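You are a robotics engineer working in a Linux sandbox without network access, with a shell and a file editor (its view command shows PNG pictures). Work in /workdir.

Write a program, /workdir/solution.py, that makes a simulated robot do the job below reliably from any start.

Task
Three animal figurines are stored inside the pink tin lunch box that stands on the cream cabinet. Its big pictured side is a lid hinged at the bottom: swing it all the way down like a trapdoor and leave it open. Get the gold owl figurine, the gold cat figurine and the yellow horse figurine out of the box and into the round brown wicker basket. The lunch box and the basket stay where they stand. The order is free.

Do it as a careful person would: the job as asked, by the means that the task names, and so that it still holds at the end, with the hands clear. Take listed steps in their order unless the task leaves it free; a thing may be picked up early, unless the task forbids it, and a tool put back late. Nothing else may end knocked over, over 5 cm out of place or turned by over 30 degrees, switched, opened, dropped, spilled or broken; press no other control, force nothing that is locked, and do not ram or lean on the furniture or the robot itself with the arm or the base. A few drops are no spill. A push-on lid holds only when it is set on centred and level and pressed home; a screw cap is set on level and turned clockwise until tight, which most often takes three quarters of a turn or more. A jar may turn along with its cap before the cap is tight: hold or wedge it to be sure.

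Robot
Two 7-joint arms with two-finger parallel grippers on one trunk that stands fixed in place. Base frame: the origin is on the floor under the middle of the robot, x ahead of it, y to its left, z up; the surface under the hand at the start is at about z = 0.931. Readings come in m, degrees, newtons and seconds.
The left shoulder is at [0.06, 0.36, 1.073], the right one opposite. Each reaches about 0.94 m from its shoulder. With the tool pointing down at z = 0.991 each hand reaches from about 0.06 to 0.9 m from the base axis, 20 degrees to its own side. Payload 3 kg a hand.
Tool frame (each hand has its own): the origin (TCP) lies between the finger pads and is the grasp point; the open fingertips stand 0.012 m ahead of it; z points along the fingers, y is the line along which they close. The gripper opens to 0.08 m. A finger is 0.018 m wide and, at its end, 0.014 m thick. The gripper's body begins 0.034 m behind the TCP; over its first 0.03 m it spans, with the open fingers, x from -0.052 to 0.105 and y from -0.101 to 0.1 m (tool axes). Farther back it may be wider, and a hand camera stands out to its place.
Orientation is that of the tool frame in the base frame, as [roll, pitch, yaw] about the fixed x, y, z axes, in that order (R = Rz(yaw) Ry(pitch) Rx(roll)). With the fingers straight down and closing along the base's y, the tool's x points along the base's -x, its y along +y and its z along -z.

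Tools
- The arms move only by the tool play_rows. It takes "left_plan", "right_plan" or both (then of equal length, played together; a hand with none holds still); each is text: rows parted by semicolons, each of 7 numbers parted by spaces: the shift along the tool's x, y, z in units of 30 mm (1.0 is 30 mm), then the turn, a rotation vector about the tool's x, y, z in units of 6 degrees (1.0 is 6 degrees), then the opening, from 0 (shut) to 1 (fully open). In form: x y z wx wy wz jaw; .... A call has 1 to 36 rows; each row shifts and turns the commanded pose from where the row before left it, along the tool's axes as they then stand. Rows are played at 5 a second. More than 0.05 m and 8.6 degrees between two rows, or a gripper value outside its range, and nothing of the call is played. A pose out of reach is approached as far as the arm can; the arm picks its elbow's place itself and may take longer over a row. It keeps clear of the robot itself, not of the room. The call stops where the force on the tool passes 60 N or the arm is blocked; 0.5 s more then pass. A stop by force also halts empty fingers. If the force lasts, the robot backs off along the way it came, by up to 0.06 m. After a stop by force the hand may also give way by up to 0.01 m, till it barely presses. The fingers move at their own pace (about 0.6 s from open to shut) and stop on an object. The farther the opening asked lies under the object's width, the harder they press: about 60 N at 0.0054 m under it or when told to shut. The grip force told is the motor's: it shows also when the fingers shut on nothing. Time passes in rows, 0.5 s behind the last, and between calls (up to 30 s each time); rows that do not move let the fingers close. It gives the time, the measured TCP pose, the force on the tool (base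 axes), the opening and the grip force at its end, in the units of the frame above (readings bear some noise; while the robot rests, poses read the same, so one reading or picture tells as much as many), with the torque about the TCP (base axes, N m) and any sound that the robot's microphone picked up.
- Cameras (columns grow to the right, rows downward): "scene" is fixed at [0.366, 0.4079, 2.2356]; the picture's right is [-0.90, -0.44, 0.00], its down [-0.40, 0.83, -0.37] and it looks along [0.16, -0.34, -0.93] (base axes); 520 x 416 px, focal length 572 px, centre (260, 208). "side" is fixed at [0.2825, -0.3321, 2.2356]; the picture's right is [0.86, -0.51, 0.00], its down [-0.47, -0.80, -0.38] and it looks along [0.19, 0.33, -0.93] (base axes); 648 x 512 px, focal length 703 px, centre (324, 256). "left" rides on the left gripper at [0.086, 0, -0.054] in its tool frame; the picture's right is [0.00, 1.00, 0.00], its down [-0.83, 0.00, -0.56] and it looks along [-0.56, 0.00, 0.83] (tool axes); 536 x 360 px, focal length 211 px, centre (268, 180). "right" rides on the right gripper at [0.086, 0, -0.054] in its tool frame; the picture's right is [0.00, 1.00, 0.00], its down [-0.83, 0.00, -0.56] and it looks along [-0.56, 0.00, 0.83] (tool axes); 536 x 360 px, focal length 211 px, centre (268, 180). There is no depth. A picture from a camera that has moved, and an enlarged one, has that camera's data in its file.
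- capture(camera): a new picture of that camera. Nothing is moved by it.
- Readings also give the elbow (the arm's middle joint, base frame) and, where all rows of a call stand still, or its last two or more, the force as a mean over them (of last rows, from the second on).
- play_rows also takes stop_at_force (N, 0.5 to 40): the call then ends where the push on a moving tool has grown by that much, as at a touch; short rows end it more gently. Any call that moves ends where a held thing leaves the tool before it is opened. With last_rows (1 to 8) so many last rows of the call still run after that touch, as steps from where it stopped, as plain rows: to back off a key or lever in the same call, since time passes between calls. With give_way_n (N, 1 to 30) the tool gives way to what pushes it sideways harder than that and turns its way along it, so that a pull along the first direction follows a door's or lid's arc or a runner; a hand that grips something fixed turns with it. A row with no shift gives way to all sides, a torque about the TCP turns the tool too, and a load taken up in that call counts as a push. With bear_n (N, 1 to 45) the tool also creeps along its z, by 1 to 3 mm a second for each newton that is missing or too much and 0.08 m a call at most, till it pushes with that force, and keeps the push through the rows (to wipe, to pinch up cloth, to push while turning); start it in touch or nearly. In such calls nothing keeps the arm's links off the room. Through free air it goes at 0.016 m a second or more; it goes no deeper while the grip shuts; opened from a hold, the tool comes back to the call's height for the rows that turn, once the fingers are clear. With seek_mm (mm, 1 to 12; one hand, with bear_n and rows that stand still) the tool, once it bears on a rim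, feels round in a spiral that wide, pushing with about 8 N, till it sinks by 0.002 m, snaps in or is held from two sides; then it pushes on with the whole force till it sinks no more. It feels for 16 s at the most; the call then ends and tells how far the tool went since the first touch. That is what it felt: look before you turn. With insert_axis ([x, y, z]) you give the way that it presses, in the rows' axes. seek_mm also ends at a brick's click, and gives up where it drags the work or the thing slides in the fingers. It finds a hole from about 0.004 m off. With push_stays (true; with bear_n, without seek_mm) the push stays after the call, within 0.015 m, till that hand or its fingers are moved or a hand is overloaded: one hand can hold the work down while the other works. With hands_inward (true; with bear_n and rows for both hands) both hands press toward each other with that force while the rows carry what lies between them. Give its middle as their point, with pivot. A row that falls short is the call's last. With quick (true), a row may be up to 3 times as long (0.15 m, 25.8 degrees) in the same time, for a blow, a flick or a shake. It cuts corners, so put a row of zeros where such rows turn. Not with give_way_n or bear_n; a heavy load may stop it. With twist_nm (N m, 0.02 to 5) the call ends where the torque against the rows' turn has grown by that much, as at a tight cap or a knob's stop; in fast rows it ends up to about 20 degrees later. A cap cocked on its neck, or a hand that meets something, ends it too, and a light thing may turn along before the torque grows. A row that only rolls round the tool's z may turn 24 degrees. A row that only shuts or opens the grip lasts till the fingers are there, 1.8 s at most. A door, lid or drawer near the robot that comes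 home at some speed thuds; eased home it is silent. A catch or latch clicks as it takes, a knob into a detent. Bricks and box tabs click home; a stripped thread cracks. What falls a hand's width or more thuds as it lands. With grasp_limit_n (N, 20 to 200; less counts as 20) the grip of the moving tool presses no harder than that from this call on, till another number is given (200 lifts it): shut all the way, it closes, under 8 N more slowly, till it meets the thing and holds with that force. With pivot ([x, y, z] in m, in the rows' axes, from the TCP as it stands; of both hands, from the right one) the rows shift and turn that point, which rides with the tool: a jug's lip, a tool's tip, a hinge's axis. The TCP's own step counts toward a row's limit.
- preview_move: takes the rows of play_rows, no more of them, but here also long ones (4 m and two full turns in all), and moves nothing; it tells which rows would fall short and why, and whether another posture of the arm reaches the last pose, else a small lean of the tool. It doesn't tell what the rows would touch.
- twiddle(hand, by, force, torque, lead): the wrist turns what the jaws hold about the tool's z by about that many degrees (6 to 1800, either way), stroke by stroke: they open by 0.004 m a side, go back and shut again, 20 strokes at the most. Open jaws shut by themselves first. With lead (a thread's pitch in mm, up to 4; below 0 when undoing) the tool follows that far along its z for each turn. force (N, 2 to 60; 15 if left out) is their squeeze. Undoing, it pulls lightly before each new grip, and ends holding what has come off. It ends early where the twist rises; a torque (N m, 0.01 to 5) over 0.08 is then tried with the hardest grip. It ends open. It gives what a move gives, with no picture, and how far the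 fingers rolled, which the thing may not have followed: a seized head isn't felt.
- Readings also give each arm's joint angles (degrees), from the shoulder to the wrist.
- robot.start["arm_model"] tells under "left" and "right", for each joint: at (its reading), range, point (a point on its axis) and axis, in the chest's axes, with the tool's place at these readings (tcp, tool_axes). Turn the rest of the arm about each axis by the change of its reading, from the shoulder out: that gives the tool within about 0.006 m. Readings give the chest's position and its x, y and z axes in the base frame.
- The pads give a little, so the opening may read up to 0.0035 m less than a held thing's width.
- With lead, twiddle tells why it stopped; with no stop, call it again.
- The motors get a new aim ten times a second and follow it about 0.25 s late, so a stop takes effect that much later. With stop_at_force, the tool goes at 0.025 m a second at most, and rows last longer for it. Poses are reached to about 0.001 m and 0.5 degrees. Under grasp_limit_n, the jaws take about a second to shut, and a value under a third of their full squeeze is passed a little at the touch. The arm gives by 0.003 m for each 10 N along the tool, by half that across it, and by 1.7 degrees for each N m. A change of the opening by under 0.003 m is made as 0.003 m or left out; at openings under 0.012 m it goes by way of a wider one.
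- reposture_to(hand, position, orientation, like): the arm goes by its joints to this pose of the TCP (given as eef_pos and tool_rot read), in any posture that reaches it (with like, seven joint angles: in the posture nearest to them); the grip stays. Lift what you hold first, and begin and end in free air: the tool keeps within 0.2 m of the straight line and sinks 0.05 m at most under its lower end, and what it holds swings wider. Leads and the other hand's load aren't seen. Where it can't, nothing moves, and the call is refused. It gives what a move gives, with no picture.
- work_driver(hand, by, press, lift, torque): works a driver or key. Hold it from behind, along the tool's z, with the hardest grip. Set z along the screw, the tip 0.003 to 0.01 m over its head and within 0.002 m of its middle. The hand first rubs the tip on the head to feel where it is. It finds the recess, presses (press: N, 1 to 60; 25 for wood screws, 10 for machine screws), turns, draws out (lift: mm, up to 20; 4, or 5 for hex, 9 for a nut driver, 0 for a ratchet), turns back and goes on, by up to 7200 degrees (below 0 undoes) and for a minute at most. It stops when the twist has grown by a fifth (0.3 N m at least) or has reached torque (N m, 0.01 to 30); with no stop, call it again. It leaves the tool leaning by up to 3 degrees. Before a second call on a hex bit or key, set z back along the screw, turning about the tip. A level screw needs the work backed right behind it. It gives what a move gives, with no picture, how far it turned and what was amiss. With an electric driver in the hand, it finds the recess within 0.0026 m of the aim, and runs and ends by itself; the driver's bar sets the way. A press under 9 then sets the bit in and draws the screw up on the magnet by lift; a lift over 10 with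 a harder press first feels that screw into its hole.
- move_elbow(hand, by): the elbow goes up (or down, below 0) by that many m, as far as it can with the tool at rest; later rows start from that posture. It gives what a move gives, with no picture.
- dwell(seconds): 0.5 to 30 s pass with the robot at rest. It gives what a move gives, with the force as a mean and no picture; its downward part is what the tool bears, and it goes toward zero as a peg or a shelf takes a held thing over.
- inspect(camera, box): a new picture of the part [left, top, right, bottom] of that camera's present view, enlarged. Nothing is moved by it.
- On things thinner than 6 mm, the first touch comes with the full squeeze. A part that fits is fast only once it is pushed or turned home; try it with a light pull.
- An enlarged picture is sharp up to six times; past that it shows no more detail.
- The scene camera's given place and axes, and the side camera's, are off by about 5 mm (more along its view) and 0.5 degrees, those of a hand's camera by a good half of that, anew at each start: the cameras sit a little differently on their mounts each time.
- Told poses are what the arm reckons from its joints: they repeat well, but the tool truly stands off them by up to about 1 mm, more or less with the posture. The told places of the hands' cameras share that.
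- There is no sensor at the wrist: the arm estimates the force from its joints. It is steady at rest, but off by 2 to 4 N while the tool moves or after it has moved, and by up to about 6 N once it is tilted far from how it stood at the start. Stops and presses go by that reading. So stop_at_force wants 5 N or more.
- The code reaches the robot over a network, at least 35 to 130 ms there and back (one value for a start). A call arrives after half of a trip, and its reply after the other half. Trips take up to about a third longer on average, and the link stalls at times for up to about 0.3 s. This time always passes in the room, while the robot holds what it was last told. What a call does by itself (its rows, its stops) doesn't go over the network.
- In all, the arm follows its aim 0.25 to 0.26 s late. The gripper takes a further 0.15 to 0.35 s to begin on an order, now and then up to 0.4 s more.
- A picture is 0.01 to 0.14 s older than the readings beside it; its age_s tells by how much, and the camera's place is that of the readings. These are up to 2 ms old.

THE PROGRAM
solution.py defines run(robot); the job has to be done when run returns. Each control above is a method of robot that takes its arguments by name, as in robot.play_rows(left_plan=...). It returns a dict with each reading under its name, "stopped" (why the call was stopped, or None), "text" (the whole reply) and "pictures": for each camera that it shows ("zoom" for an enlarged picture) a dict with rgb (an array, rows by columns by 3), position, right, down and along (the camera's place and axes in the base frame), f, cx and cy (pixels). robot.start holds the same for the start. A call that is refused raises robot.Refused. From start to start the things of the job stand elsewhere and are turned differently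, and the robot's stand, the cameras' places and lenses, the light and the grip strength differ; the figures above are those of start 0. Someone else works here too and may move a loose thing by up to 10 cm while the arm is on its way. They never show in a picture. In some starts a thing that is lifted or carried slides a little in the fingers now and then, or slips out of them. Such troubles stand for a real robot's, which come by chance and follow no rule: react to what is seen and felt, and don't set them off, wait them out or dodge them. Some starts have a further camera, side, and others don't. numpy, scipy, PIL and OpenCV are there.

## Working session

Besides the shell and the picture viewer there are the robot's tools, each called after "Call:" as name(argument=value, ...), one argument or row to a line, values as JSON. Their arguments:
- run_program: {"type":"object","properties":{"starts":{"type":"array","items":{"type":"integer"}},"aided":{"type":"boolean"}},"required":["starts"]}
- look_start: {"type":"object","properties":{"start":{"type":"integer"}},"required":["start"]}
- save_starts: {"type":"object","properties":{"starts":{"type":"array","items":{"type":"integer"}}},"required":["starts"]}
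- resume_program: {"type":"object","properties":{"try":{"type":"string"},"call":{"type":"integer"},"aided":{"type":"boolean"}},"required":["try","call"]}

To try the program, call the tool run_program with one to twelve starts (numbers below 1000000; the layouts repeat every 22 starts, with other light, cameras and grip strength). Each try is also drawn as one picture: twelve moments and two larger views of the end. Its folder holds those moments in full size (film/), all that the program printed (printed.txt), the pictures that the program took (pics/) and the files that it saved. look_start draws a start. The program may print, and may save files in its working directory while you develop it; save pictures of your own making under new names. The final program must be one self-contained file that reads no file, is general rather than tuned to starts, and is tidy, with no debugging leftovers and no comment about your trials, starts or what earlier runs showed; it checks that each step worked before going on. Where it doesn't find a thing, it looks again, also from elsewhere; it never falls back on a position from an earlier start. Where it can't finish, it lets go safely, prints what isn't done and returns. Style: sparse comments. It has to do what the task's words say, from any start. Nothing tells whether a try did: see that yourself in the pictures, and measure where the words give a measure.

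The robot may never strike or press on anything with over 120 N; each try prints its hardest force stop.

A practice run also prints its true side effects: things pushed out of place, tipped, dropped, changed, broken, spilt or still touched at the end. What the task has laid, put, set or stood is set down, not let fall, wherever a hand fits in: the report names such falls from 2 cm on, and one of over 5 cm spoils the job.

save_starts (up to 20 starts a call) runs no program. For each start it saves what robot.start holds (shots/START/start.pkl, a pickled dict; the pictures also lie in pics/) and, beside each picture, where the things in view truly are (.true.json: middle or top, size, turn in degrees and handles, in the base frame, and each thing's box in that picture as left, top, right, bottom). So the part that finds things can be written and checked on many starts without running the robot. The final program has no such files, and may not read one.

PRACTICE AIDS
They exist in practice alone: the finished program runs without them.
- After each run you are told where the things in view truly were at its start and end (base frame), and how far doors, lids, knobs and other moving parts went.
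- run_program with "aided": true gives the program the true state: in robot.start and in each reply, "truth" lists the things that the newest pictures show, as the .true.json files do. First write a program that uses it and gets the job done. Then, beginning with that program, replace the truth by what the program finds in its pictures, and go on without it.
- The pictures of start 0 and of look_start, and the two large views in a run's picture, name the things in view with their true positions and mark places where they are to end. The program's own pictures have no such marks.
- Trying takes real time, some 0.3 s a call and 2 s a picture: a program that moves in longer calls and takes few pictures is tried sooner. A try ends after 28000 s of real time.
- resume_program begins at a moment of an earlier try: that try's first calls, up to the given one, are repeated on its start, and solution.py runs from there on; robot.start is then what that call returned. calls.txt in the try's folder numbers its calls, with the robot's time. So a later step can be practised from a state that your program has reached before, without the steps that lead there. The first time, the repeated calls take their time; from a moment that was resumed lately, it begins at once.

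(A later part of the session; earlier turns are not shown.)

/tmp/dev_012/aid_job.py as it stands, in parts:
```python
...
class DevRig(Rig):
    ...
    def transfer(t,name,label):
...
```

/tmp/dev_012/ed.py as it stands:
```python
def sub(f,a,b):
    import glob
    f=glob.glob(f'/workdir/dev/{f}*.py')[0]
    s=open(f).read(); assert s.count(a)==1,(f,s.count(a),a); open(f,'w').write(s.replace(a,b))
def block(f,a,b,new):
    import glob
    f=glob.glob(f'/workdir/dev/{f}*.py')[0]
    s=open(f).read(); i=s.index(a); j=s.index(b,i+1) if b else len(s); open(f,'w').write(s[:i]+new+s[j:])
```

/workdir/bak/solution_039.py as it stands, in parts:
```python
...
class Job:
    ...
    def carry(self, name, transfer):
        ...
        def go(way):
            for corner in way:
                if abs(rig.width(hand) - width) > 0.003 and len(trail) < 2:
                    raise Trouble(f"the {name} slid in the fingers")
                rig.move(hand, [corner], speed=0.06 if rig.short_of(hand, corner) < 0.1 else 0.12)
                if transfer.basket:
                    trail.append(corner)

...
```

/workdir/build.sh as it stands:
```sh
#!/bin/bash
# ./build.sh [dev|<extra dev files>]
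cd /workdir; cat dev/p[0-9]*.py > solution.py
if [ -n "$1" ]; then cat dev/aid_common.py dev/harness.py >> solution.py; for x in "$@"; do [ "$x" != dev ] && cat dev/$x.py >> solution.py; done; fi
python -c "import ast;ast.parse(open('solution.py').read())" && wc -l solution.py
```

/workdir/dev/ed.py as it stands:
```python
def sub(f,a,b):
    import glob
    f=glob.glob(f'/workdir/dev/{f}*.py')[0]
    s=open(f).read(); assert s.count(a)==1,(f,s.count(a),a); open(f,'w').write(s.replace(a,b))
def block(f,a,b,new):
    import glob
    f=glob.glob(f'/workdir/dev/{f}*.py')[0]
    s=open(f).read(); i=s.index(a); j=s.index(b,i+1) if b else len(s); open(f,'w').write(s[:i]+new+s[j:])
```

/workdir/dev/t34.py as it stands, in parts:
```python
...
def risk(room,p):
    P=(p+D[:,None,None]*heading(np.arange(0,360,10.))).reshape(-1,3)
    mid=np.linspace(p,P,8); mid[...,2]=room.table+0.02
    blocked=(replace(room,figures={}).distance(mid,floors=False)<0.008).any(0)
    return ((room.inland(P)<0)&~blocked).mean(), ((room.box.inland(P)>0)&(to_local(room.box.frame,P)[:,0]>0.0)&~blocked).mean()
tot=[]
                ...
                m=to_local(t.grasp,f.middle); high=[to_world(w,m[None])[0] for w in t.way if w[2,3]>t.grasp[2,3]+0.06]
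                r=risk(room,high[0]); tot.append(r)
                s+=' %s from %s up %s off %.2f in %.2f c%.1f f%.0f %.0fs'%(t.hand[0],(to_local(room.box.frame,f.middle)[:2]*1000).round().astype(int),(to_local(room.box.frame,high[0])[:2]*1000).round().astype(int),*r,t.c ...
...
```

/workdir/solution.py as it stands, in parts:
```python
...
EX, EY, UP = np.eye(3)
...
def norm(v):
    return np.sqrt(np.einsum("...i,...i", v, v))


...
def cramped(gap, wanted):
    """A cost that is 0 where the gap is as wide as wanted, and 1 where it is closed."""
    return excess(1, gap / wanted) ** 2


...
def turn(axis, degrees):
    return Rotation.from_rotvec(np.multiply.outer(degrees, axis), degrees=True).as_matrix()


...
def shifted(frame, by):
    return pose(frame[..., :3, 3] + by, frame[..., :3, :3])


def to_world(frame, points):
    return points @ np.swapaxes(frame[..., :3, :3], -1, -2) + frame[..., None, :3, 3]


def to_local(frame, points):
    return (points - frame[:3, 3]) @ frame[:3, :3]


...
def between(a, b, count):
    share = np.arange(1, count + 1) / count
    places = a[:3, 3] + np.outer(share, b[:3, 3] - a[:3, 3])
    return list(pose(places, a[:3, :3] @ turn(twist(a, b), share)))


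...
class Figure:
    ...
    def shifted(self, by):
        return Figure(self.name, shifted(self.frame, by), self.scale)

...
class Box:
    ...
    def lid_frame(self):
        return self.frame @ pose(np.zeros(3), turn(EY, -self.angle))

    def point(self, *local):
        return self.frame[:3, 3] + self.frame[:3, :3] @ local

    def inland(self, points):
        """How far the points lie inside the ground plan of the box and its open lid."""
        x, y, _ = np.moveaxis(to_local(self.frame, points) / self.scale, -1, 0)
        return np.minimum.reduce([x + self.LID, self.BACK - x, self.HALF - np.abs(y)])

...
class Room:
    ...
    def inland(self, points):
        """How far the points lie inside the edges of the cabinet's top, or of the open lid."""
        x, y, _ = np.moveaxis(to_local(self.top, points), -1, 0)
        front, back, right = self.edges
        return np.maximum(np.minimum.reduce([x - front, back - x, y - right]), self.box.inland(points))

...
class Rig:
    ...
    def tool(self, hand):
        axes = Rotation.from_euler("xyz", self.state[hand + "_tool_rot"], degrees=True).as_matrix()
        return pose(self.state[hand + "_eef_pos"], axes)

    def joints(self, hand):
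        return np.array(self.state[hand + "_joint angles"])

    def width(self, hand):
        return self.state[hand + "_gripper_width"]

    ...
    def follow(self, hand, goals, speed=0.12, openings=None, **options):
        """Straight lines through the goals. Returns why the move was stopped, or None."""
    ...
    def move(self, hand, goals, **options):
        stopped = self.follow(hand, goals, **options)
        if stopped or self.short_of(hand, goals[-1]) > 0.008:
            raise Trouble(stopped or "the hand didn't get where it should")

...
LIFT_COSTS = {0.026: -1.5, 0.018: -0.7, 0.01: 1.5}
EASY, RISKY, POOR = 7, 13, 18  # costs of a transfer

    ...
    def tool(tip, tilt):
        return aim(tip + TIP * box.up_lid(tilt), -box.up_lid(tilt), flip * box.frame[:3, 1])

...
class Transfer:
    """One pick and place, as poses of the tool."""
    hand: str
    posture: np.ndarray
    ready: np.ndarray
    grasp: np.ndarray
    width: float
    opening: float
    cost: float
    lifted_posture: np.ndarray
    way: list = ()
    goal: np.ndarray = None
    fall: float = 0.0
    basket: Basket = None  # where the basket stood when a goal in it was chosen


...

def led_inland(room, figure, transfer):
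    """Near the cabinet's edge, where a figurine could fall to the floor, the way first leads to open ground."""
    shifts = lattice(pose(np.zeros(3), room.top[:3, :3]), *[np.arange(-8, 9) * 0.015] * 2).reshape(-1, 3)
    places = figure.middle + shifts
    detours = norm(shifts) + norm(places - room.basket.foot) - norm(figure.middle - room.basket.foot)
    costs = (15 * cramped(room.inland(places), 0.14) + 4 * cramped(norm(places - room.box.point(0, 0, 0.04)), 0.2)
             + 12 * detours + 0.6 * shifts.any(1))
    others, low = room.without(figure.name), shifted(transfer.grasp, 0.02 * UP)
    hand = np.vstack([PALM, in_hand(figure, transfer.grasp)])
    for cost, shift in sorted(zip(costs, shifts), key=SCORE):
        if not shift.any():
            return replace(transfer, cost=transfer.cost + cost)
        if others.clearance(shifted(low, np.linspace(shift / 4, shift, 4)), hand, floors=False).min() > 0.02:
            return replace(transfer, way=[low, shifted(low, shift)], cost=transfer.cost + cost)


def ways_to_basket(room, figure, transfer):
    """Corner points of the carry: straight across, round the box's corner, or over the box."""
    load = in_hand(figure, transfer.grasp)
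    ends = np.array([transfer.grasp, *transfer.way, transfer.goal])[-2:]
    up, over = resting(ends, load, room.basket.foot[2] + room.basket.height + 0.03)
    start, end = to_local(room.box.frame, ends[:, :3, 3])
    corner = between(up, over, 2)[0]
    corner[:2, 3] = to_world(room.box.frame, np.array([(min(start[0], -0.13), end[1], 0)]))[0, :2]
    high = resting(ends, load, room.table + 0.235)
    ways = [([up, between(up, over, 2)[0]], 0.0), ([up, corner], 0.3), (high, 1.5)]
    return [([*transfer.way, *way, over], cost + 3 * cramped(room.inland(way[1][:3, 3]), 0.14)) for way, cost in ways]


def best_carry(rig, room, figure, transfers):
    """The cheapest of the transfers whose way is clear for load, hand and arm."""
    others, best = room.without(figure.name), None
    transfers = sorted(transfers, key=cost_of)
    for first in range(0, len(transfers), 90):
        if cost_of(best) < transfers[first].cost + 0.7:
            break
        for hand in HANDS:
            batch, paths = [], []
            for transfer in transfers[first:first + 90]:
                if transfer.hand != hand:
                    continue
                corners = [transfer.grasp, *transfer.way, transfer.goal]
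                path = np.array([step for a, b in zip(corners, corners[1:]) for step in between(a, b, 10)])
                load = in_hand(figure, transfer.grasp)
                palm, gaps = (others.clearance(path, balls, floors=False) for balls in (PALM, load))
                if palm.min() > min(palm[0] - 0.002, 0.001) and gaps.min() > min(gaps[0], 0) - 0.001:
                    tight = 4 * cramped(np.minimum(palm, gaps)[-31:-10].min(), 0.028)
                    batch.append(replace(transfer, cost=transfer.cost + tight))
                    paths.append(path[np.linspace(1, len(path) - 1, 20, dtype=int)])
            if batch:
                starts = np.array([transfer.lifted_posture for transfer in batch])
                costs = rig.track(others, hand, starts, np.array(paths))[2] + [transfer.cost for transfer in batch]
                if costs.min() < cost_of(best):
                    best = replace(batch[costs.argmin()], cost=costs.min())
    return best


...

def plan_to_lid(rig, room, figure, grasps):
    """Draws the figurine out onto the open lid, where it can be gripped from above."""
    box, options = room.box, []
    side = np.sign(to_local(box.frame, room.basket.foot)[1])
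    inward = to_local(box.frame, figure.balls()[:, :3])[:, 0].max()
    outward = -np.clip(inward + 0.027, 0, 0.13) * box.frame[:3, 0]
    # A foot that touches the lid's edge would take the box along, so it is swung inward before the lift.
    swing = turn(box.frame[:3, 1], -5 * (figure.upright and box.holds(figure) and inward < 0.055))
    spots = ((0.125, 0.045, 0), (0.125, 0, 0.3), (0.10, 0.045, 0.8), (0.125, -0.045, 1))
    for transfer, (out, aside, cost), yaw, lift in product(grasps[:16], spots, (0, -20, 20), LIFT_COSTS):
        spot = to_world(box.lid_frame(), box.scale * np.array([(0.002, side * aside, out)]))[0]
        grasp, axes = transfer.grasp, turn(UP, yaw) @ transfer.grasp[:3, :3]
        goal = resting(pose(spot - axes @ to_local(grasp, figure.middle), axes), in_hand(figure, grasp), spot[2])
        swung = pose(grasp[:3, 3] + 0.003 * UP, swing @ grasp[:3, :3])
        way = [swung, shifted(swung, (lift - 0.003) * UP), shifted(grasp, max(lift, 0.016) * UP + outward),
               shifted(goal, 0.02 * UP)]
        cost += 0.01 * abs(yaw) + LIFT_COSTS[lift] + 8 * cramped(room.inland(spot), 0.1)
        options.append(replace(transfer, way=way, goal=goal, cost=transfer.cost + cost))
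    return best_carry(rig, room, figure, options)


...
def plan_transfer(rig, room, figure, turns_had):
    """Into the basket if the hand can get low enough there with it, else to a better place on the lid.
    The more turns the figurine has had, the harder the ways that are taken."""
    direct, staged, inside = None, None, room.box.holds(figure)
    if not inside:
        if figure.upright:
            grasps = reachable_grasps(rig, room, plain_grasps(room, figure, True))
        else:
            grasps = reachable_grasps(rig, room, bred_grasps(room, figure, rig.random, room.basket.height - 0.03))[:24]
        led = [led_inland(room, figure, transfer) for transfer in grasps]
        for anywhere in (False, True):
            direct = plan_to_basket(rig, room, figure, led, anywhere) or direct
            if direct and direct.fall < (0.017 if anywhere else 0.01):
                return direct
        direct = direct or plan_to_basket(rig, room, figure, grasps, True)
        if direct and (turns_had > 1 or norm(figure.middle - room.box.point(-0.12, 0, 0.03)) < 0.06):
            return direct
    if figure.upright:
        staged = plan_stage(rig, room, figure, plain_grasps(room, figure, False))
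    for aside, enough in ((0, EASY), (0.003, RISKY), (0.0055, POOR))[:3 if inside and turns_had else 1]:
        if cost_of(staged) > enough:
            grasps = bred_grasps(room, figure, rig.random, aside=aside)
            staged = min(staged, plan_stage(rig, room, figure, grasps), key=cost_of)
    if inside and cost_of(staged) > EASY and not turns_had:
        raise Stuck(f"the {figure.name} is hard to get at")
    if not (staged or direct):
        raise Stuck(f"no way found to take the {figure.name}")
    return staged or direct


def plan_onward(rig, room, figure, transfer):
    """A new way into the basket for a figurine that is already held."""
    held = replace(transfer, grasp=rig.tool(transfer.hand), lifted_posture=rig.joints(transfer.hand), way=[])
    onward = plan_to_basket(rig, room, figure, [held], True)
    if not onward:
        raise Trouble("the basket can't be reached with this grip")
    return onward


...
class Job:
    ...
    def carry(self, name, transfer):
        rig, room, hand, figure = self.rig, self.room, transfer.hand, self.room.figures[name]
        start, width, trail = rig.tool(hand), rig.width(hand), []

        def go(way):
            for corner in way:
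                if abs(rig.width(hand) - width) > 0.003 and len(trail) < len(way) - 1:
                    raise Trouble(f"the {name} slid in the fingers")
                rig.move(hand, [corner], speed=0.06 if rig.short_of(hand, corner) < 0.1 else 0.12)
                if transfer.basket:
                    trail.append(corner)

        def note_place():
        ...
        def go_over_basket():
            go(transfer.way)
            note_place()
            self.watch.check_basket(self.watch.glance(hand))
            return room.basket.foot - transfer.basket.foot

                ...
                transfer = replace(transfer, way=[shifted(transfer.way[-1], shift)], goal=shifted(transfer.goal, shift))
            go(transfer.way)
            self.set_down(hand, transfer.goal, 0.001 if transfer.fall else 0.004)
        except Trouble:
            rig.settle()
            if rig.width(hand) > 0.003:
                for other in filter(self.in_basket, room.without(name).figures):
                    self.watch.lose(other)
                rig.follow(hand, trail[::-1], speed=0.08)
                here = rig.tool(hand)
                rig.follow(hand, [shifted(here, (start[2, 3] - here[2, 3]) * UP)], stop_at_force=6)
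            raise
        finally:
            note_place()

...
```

Call:
resume_program(
  try="043_start201",
  call=85,
  aided=true,
)

```text
start 201: the program ran to its end; ended at 134 s after 8 calls; force stops 0; side effects: figure broken; picture: runs/044_start201/film.png
truly, at the start (base frame, m): lunch box lid middle [0.623, 0.225, 1.031], turned to 7.1 degrees (shut 0.0, open 90.0); owl figurine middle [0.658, 0.29, 0.982], turned -90.0 degrees; wicker basket middle [0.823, -0.026, 0.986], turned -151.0 degrees; horse figurine middle [0.659, 0.225, 0.978], turned -90.0 degrees; cat figurine middle [0.659, 0.16, 0.985], turned -90.0 degrees; compact disc case middle [0.563, 0.654, 1.299], turned -87.0 degrees; compact disc case middle [0.563, 0.654, 1.289], turned -91.0 degrees; paperback book middle [0.542, 0.577, 1.071], turned 0.0 degrees; paperback book middle [0.546, 0.6, 1.071], turned 0.0 degrees; paperback book middle [0.545, 0.624, 1.071], turned 0.0 degrees; paperback book middle [0.539, 0.647, 1.071], turned 0.0 degrees; lunch box middle [0.68, 0.225, 1.045], turned -90.0 degrees; paperback book middle [0.542, 0.672, 1.071], turned 0.0 degrees
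truly, at the end (base frame, m): lunch box lid middle [0.547, 0.224, 0.946], turned to 88.2 degrees (shut 0.0, open 90.0); owl figurine middle [0.659, 0.29, 0.982], turned -89.0 degrees; wicker basket middle [0.823, -0.026, 0.986], turned -151.0 degrees; horse figurine middle [37.477, 7.668, -60.0], turned -84.0 degrees; cat figurine middle [0.661, 0.16, 0.985], turned -89.0 degrees; lunch box middle [0.681, 0.225, 1.045], turned -89.0 degrees; paperback book middle [0.542, 0.577, 1.071], turned 0.0 degrees; paperback book middle [0.546, 0.6, 1.071], turned 0.0 degrees; paperback book middle [0.545, 0.624, 1.071], turned 0.0 degrees; compact disc case middle [0.563, 0.654, 1.289], turned -91.0 degrees; compact disc case middle [0.563, 0.654, 1.299], turned -87.0 degrees; paperback book middle [0.539, 0.647, 1.071], turned 0.0 degrees; paperback book middle [0.542, 0.672, 1.071], turned 0.0 degrees; paperback book middle [0.54, 0.695, 1.071], turned 0.0 degrees; paperback book middle [0.542, 0.72, 1.071], turned 0.0 degrees
truly, parts that move: lunch box lid turns from 0 (shut) to 90 (open) degrees: 7.1 at the start, 7.1 to 88.2 on the way, 88.2 at the end
stopped in row 1 (right hand): the held thing left the tool; the commanded pose is now the measured one [0.4892, 0.1728, 1.0304] [-180.0, 10.0, -179.4] 0.0 []
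None [([0.383, 0.129, 0.928], 143)]
None [([0.365, 0.133, 0.817], 55)]
None [([0.319, 0.132, 0.586], 58)]
None [([0.297, 0.134, 0.18], 146)]
None [([37.477, 7.668, -60.0], 107)]
None [([37.477, 7.668, -60.0], 107)]
None [([37.477, 7.668, -60.0], 107)]
None [([37.477, 7.668, -60.0], 107)]
```

Call:
resume_program(
  try="043_start201",
  call=84,
  aided=true,
)

```text
start 201: the program ran to its end; ended at 133 s after 8 calls; force stops 0; side effects: figure broken; picture: runs/045_start201/film.png
truly, at the start (base frame, m): lunch box lid middle [0.623, 0.225, 1.031], turned to 7.1 degrees (shut 0.0, open 90.0); owl figurine middle [0.658, 0.29, 0.982], turned -90.0 degrees; wicker basket middle [0.823, -0.026, 0.986], turned -151.0 degrees; horse figurine middle [0.659, 0.225, 0.978], turned -90.0 degrees; cat figurine middle [0.659, 0.16, 0.985], turned -90.0 degrees; compact disc case middle [0.563, 0.654, 1.299], turned -87.0 degrees; compact disc case middle [0.563, 0.654, 1.289], turned -91.0 degrees; paperback book middle [0.542, 0.577, 1.071], turned 0.0 degrees; paperback book middle [0.546, 0.6, 1.071], turned 0.0 degrees; paperback book middle [0.545, 0.624, 1.071], turned 0.0 degrees; paperback book middle [0.539, 0.647, 1.071], turned 0.0 degrees; lunch box middle [0.68, 0.225, 1.045], turned -90.0 degrees; paperback book middle [0.542, 0.672, 1.071], turned 0.0 degrees
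truly, at the end (base frame, m): lunch box lid middle [0.547, 0.224, 0.946], turned to 88.2 degrees (shut 0.0, open 90.0); owl figurine middle [0.659, 0.29, 0.982], turned -89.0 degrees; wicker basket middle [0.823, -0.026, 0.986], turned -151.0 degrees; horse figurine middle [0.341, 0.132, 0.71], turned 71.0 degrees; cat figurine middle [0.661, 0.16, 0.985], turned -89.0 degrees; lunch box middle [0.681, 0.225, 1.045], turned -89.0 degrees; paperback book middle [0.542, 0.577, 1.071], turned 0.0 degrees; paperback book middle [0.546, 0.6, 1.071], turned 0.0 degrees; paperback book middle [0.545, 0.624, 1.071], turned 0.0 degrees; compact disc case middle [0.563, 0.654, 1.289], turned -91.0 degrees; compact disc case middle [0.563, 0.654, 1.299], turned -87.0 degrees; paperback book middle [0.539, 0.647, 1.071], turned 0.0 degrees; paperback book middle [0.542, 0.672, 1.071], turned 0.0 degrees; paperback book middle [0.54, 0.695, 1.071], turned 0.0 degrees; paperback book middle [0.542, 0.72, 1.071], turned 0.0 degrees
truly, parts that move: lunch box lid turns from 0 (shut) to 90 (open) degrees: 7.1 at the start, 7.1 to 88.2 on the way, 88.2 at the end
None [0.4863, 0.177, 1.0306] [-180.0, 10.0, -179.4] 0.0115 []
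None [([0.469, 0.167, 0.988], 41)]
None [([0.459, 0.148, 0.961], 115)]
None [([0.446, 0.137, 0.957], 113)]
None [([0.434, 0.133, 0.954], 122)]
None [([0.424, 0.13, 0.953], 121)]
None [([0.402, 0.128, 0.948], 111)]
None [([0.381, 0.131, 0.904], 169)]
None [([0.362, 0.133, 0.802], 44)]
```

```bash
cd /workdir && ./build.sh && cmp solution.py bak/solution_043.py && echo restored
```

```text
2141 solution.py
restored
```

```bash
cd /workdir && cat > /tmp/e.py <<'EOF'
import sys; sys.path.insert(0,'/workdir/dev')
from ed import *
sub('p5','''EASY, RISKY, POOR =''','''LID_SPOT_COSTS = {(0.045, 0.125): 0, (0, 0.125): 0.3, (0.045, 0.1): 0.6, (-0.045, 0.125): 1, (0.068, 0.072): 1}
EASY, RISKY, POOR =''')
sub('p5','''    way: list = ()
''','''    lead: tuple = ()  # a first stretch, away from the cabinet's edge
    way: list = None
''')
sub('p5','''def led_inland(room, figure, transfer):
    """Near the cabinet's edge, where a figurine could fall to the floor, the way first leads to open ground."""
''','''def brink(room, places):
    """A cost for places from which a figurine could tumble to the floor."""
    return 15 * cramped(room.inland(places), 0.16)


def led_inland(room, figure, transfer):
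    """Near the cabinet's edge, the figurine is first brought to open ground."""
''')
sub('p5','''    costs = (15 * cramped(room.inland(places), 0.14) + 4 * cramped''','''    costs = (brink(room, places) + 4 * cramped''')
sub('p5','way=[low, shifted(low, shift)], cost','lead=(low, shifted(low, shift)), cost')
sub('p5','ends = np.array([transfer.grasp, *transfer.way, transfer.goal])[-2:]','ends = np.array([transfer.grasp, *transfer.lead, transfer.goal])[-2:]')
block('p5','    ways = [([up, between(up, over, 2)[0]], 0.0)','def best_carry(','''    ways = [([up, between(up, over, 2)[0], over], 0.0), ([up, corner, over], 0.3), ([*high, over], 1.5)]
    return [(way, cost + 0.2 * brink(room, way[1][:3, 3])) for way, cost in ways]


''')
sub('p5','corners = [transfer.grasp, *transfer.way, transfer.goal]','corners = [transfer.grasp, *transfer.lead, *transfer.way, transfer.goal]')
sub('p5','lifted_posture=rig.joints(transfer.hand), way=[])','lifted_posture=rig.joints(transfer.hand), lead=())')
sub('p5','''def plan_to_lid(''','''def lid_spots(room):
    """Places on the open lid, with costs: on the basket's side and away from the cabinet's edge."""
    box, side = room.box, np.sign(to_local(room.box.frame, room.basket.foot)[1])
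    spots = to_world(box.lid_frame(), box.scale * np.array([(0.002, side * y, out) for y, out in LID_SPOT_COSTS]))
    costs = brink(room, spots) + list(LID_SPOT_COSTS.values())
    return spots, costs - costs.min()


def plan_to_lid(''')
sub('p5','''    side = np.sign(to_local(box.frame, room.basket.foot)[1])
    inward''','''    inward''')
block('p5','    spots = ((0.125, 0.045, 0)','        grasp, axes = transfer.grasp, turn(UP, yaw)','''    for transfer, (spot, cost), yaw, lift in product(grasps[:16], zip(*lid_spots(room)), (0, -20, 20), LIFT_COSTS):
''')
sub('p5',' + 8 * cramped(room.inland(spot), 0.1)','')
sub('p5','norm(figure.middle - room.box.point(-0.12, 0, 0.03)) < 0.06','norm((lid_spots(room)[0] - figure.middle)[:, :2]).min() < 0.03')
sub('p8','and len(trail) < len(way) - 1:','and len(trail) < 2:')
sub('p8','start, width, trail = rig.tool(hand), rig.width(hand), []','start, width, lead, trail = rig.tool(hand), rig.width(hand), transfer.lead, []')
sub('p8','''            if transfer.basket:
                shift = go_over_basket()
                if norm''','''            if lead:
                rig.move(hand, lead)
            if transfer.basket:
                shift = go_over_basket()
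                if norm''')
sub('p8','rig.follow(hand, trail[::-1], speed=0.08)','rig.follow(hand, [*lead, *trail][::-1], speed=0.08)')
sub('t34',"r=risk(room,high[0]); tot.append(r)","r=np.mean([risk(room,high[0]),risk(room,f.middle)],0); tot.append(r)")
EOF
python /tmp/e.py && ./build.sh && awk 'length>120' solution.py; cd dev && export OMP_NUM_THREADS=1; (timeout 560 python t34.py "range(0,22,2)" > /tmp/a.txt 2>&1 & timeout 560 python t34.py "range(1,22,2)" > /tmp/b.txt 2>&1 & wait); sort -n /tmp/a.txt /tmp/b.txt | grep -v "front -[34]" | sed 's/basket \[[^]]*\]//; s/from //g; s/ 0\././g; s/  */ /g; s/ [0-9]s//g'; grep -c NONE /tmp/a.txt /tmp/b.txt; cat /tmp/a.txt /tmp/b.txt | grep -o ' f[0-9]* ' | sort | uniq -c | tr '\n' ' '
```

```text
2155 solution.py
mean [0.0036.0193]
mean [0.0054.0224]
1 front -273 || h L1.8 l [-126 -46] up [-126 -46] off.00 in.01 c0.9 f0 || c L1.9 l [-126 -46] up [-126 -46] off.00 in.01 c0.9 f0 || o L2.5 r [-126 -46] up [-126 -46] off.00 in.01 c0.9 f0
2 front -173 || h L0.6 l [-73 -69] up [ -43 -129] off.02 in.06 c2.9 f0 || c L2.0 l [-73 -69] up [ -58 -129] off.03 in.06 c3.2 f0 || o L2.5 l [-73 -69] up [ -58 -129] off.03 in.06 c3.5 f0
3 front -224 || h L0.6 r [-74 -70] up [ -14 -175] off.00 in.04 c1.6 f0 || c L1.2 r [-74 -70] up [ -14 -190] off.00 in.04 c2.1 f0 || o L2.1 r [-74 -70] up [ 1 -175] off.00 in.04 c3.5 f6
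5 front -179 || h L0.4 l [-70 -66] up [ -25 -186] off.01 in.04 c1.1 f0 || c L2.6 r [-70 -66] up [ -25 -186] off.01 in.04 c1.3 f0 || o L3.4 r [-70 -66] up [ -55 -171] off.02 in.04 c2.0 f0
6 front -169 || h L0.6 l [-72 -68] up [ -12 -188] off.02 in.04 c2.3 f0 || c L1.6 r [-72 -68] up [ -42 -188] off.02 in.04 c2.8 f0 || o L2.3 r [-72 -68] up [ -42 -188] off.02 in.04 c4.0 f0
9 front -297 || h L0.6 r [-123 -44] up [-123 -44] off.00 in.01 c0.9 f0 || c L2.3 r [-123 -44] up [-123 -44] off.00 in.01 c0.9 f0 || o L2.9 r [-123 -44] up [-123 -44] off.00 in.01 c1.4 f0
10 front -182 || h L0.7 r [-69 -65] up [ -24 -170] off.01 in.04 c2.7 f3 || c L3.8 r [-69 -65] up [ -24 -170] off.01 in.04 c3.2 f3 || o L3.8 r [-69 -65] up [ 6 -185] off.01 in.04 c4.9 f12
15 front -176 || h L0.7 l [-72 -68] up [ -27 -143] off.02 in.05 c2.4 f0 || c L1.9 r [-72 -68] up [ -57 -128] off.02 in.06 c4.2 f0 || o L2.4 r [-72 -68] up [ -57 -128] off.02 in.06 c3.9 f0
16 front -230 || h L0.6 r [-71 -68] up [ -56 -188] off.00 in.04 c1.1 f0 || c L2.1 l [-71 -68] up [ -56 -188] off.00 in.04 c1.0 f0 || o L2.9 r [-71 -68] up [ -71 -173] off.00 in.04 c1.3 f0
20 front -298 || h L1.2 l [-123 -44] up [-123 -44] off.00 in.01 c0.8 f0 || c L2.7 l [-123 -44] up [-123 -44] off.00 in.01 c0.7 f0 || o L3.0 r [-123 -44] up [-123 -44] off.00 in.01 c0.8 f0
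/tmp/a.txt:0
/tmp/b.txt:0
     57  f0        2  f12        4  f3        3  f6  
```

```bash
cd /workdir && ls && cat build.sh && wc -l dev/p*.py solution.py && ls runs | tail -5
```

```text
__pycache__
bak
build.sh
dev
mont.py
pics
runs
shots
solution.py
start0
summ.py
v
#!/bin/bash
# ./build.sh [dev|<extra dev files>]
cd /workdir; cat dev/p[0-9]*.py > solution.py
if [ -n "$1" ]; then cat dev/aid_common.py dev/harness.py >> solution.py; for x in "$@"; do [ "$x" != dev ] && cat dev/$x.py >> solution.py; done; fi
python -c "import ast;ast.parse(open('solution.py').read())" && wc -l solution.py
   158 dev/p1_geometry.py
   136 dev/p2_arm.py
   314 dev/p3_room.py
   209 dev/p4_rig.py
   456 dev/p5_plan.py
   416 dev/p6_sight.py
   244 dev/p7_watch.py
   222 dev/p8_job.py
    15 dev/pics.py
  2155 solution.py
  4325 total
043_start208
043_start209
043_start210
044_start201
045_start201
```

```bash
cd /workdir && ls -la runs/044_start201 runs/045_start201; cat runs/044_start201/printed.txt; cat runs/045_start201/printed.txt; cat dev/summ.sh; cat dev/harness.py
```

```text
runs/044_start201:
total 1240
drwxr-xr-x   4 agent agent    4096 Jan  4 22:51 .
drwxr-xr-x 198 agent agent    4096 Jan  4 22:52 ..
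-rw-r--r--   1 agent agent    1834 Jan  1  1970 calls.txt
drwxr-xr-x   2 agent agent    4096 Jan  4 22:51 film
-rw-r--r--   1 agent agent 1237091 Jan  1  1970 film.png
drwxr-xr-x   2 agent agent    4096 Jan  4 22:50 pics
-rw-r--r--   1 agent agent     448 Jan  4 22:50 printed.txt
-rw-r--r--   1 agent agent     382 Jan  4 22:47 solution.py

runs/045_start201:
total 1244
drwxr-xr-x   4 agent agent    4096 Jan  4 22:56 .
drwxr-xr-x 198 agent agent    4096 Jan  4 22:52 ..
-rw-r--r--   1 agent agent    1813 Jan  1  1970 calls.txt
drwxr-xr-x   2 agent agent    4096 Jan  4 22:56 film
-rw-r--r--   1 agent agent 1243471 Jan  1  1970 film.png
drwxr-xr-x   2 agent agent    4096 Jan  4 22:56 pics
-rw-r--r--   1 agent agent     347 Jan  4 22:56 printed.txt
-rw-r--r--   1 agent agent     382 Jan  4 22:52 solution.py
stopped in row 1 (right hand): the held thing left the tool; the commanded pose is now the measured one [0.4892, 0.1728, 1.0304] [-180.0, 10.0, -179.4] 0.0 []
None [([0.383, 0.129, 0.928], 143)]
None [([0.365, 0.133, 0.817], 55)]
None [([0.319, 0.132, 0.586], 58)]
None [([0.297, 0.134, 0.18], 146)]
None [([37.477, 7.668, -60.0], 107)]
None [([37.477, 7.668, -60.0], 107)]
None [([37.477, 7.668, -60.0], 107)]
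None [([37.477, 7.668, -60.0], 107)]
None [0.4863, 0.177, 1.0306] [-180.0, 10.0, -179.4] 0.0115 []
None [([0.469, 0.167, 0.988], 41)]
None [([0.459, 0.148, 0.961], 115)]
None [([0.446, 0.137, 0.957], 113)]
None [([0.434, 0.133, 0.954], 122)]
None [([0.424, 0.13, 0.953], 121)]
None [([0.402, 0.128, 0.948], 111)]
None [([0.381, 0.131, 0.904], 169)]
None [([0.362, 0.133, 0.802], 44)]
#!/bin/bash
for d in "$@"; do echo "== $d"; grep -v '^     \|^let_go [a-z]* [0-9]\|^grip [a-z]* [0-9]\|^line_up [a-z]* [0-9]\|^confirm\|^carry [a-z]* [0-9]\|^advance\|^best_fit\|^refit\|^plan_views\|^take_box\|^find_basket\|^find_furn\|^check\|^open_lid  [0-9]' $d/log.txt | cut -c1-170; done

# ======== DEV HARNESS
import pickle,time,builtins,traceback,functools
_log=open("log.txt","w")
def log(*a): builtins.print(*a,file=_log,flush=True)
np.set_printoptions(precision=4, suppress=True, linewidth=200)
T={}; DATA=[]; JOB=[]; LABEL=['']; EVENTS=[]
def absorb(rep):
    for t in rep.get('truth',[]):
        if 'figurine' in t['name'] and t['size'][2]>0.1: continue
        T[t['name']]=t
def _call(s,control,_old=Rig.call,**kw):
    try: rep=_old(s,control,**kw)
    except Trouble as e: log('   !!',e); EVENTS.append('refused'); raise
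    absorb(rep); s.ncalls=getattr(s,'ncalls',0)+1
    if control in('play_rows','reposture_to'):
        h=kw.get('hand') or ('left' if 'left_plan' in kw else 'right')
        log('     #%d'%s.ncalls,control[:4],h[0],rep['clock'],rep[h+'_eef_pos'],'F',rep[h+'_ft_force'],'w',rep[h+'_gripper_width'],'q',s.joints(h).round().astype(int),
              'dq %d'%np.abs(s.joints(h)-kw['like']).max() if 'like' in kw else '',JOB and 'gap %.3f'%s.gaps(JOB[0].room,h,s.arms[h].centres(s.joints(h)[None]))[0,:-len(HAND_OUTLINE)].min(),(rep['stopped'] or '')[:75])
    return rep
Rig.call=_call
def _look(s,camera,target=None,radius=None,_old=Watch.look):
    v=_old(s,camera,target,radius); rig=s.rig; p=dict(rig.state['pictures']['zoom']); p['rgb']=cv2.imencode('.png',p['rgb'])[1]
    DATA.append(dict(label=LABEL[-1],cam=camera,pic=p,truth=dict(T),tools={h:rig.tool(h) for h in HANDS},q={h:rig.joints(h) for h in HANDS},w={h:rig.width(h) for h in HANDS},
        offset=s.offsets[v.index].copy(),white=s.whites[v.index],room=dump_room(s.room)))
    log('     pic',len(DATA)-1,camera,'zoom' if radius else ''); return v
Watch.look=_look
def dump_room(r): return dict(table=r.table,box=r.box and (r.box.frame,r.box.scale,r.box.angle),basket=r.basket and (r.basket.foot,r.basket.radius,r.basket.height),shelf=r.shelf,top=r.top,edges=r.edges,figures={n:(f.frame,f.scale) for n,f in r.figures.items()})
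def fig_err(f):
    t=T.get(f.name+' figurine')
    if not t: return '%s at %s up %.2f'%(f.name,f.middle.round(3),f.frame[2,2])
    if t['tilt']>10 or not f.upright: return '%s lying? est %s up %.2f true %s tilt %s'%(f.name,f.middle.round(3),f.frame[2,2],t['centre'],t['tilt'])
    g=true_fig(f.name,t); head=lambda f:to_world(f.frame,f.scale*np.array([f.shape.grips[0].point]))[0]
    return '%s err %s %.0fdeg'%(f.name,((head(f)-head(g))*1000).round(1),norm(twist(f.frame,g.frame)))
def errs():
    r=JOB[0].room; out=[]
    if r.box and 'lunch box lid' in T:
        t=true_box(T); b=r.box; out.append('box err %s true %s'%(np.r_[to_local(t.frame,b.frame[:3,3])*1000,twist(t.frame,b.frame)[2],(b.scale-t.scale)*100,b.angle-t.angle].round(1),t.frame[:2,3]))
    elif r.box: out.append('box %s %.1f'%(r.box.frame[:3,3].round(4),r.box.angle))
    if r.basket and 'wicker basket' in T:
        t=T['wicker basket']; k=r.basket; out.append('basket err %s true %s'%((np.r_[k.foot[:2]-t['centre'][:2],k.foot[2]-t['foot_top_z'][0],k.radius-t['size'][0]/2,k.height-t['size'][2]]*1000).round(1),t['centre'][:2]))
    elif r.basket: out.append('basket %s'%r.basket.foot.round(4))
    return ' '.join(out)
def trace(owner,name,after=None,before=lambda *a:''):
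    old=globals()[name] if owner is None else getattr(owner,name)
    def new(*a,**k):
        t0=time.process_time(); LABEL.append(name+' '+str(before(*a)))
        try: r=old(*a,**k)
        except Trouble as e:
            log(LABEL[-1],'TROUBLE',e)
            if not hasattr(e,'seen'): e.seen=1; EVENTS.append(f'#{JOB[0].rig.ncalls} {LABEL[-1]}: {str(e)[:70]}')
            raise
        finally: lab=LABEL.pop()
        log(lab,'%.1fs'%(time.process_time()-t0),after(r,*a) if after else ''); return r
    if owner is None: globals()[name]=new
    else: setattr(owner,name,new)
def tr(t,*a): return t and 'hand %s lean %.0f w %.4f open %.4f fall %.3f cost %.1f %s goal %s'%(t.hand,np.degrees(np.arccos(-t.grasp[2,2])),t.width,t.opening,t.fall,t.cost,'BASKET' if t.basket else 'LID',t.goal[:3,3].round(3))
trace(None,'best_fit',lambda r,*a:'%s share %.2f n %d'%(type(r.thing).__name__,r.share,r.count))
trace(None,'plan_transfer',tr); trace(None,'plan_onward',tr); trace(None,'plan_lid',lambda r,*a:r[:2]); trace(None,'plan_views',lambda r,*a:r[0])
trace(None,'find_figure',lambda r,*a:'%.2f %s'%(r[0],fig_err(r[1])))
trace(Watch,'compare',lambda r,*a:'%.2f %s | prior %s'%(r[0],fig_err(r[1]),fig_err(a[1])))
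trace(Watch,'take_box',lambda r,*a:'%.2f '%r.share+errs())
trace(None,'refit',lambda r,*a:'%s share %.2f n %d views %d'%(type(r.thing).__name__,r.share,r.count,len(a[2])))
for n in('find_basket','check_basket','survey'): trace(Watch,n,lambda r,*a:errs())
trace(Watch,'find_furniture',lambda r,s,*a:(s.room.shelf is not None and to_local(s.room.top,s.room.shelf[:3,3]).round(3),np.round(s.room.edges,3)))
trace(Watch,'examine',lambda r,*a:len(r),lambda s,p,r,*h:(p.round(3),r)); trace(Job,'open_lid')
for n in('line_up','grip','carry','let_go','confirm','advance'): trace(Job,n,None,lambda s,n,*a:n)
def _init(s,robot,_old=Job.__init__): _old(s,robot); JOB.append(s)
Job.__init__=_init
def run(robot,_old=run):
    absorb(robot.start)
    try: _old(robot)
    except BaseException: log(traceback.format_exc()); raise
    finally:
        pickle.dump(DATA,open('data.pkl','wb')); builtins.print('events:',EVENTS,'cpu %.0f'%time.process_time())
```

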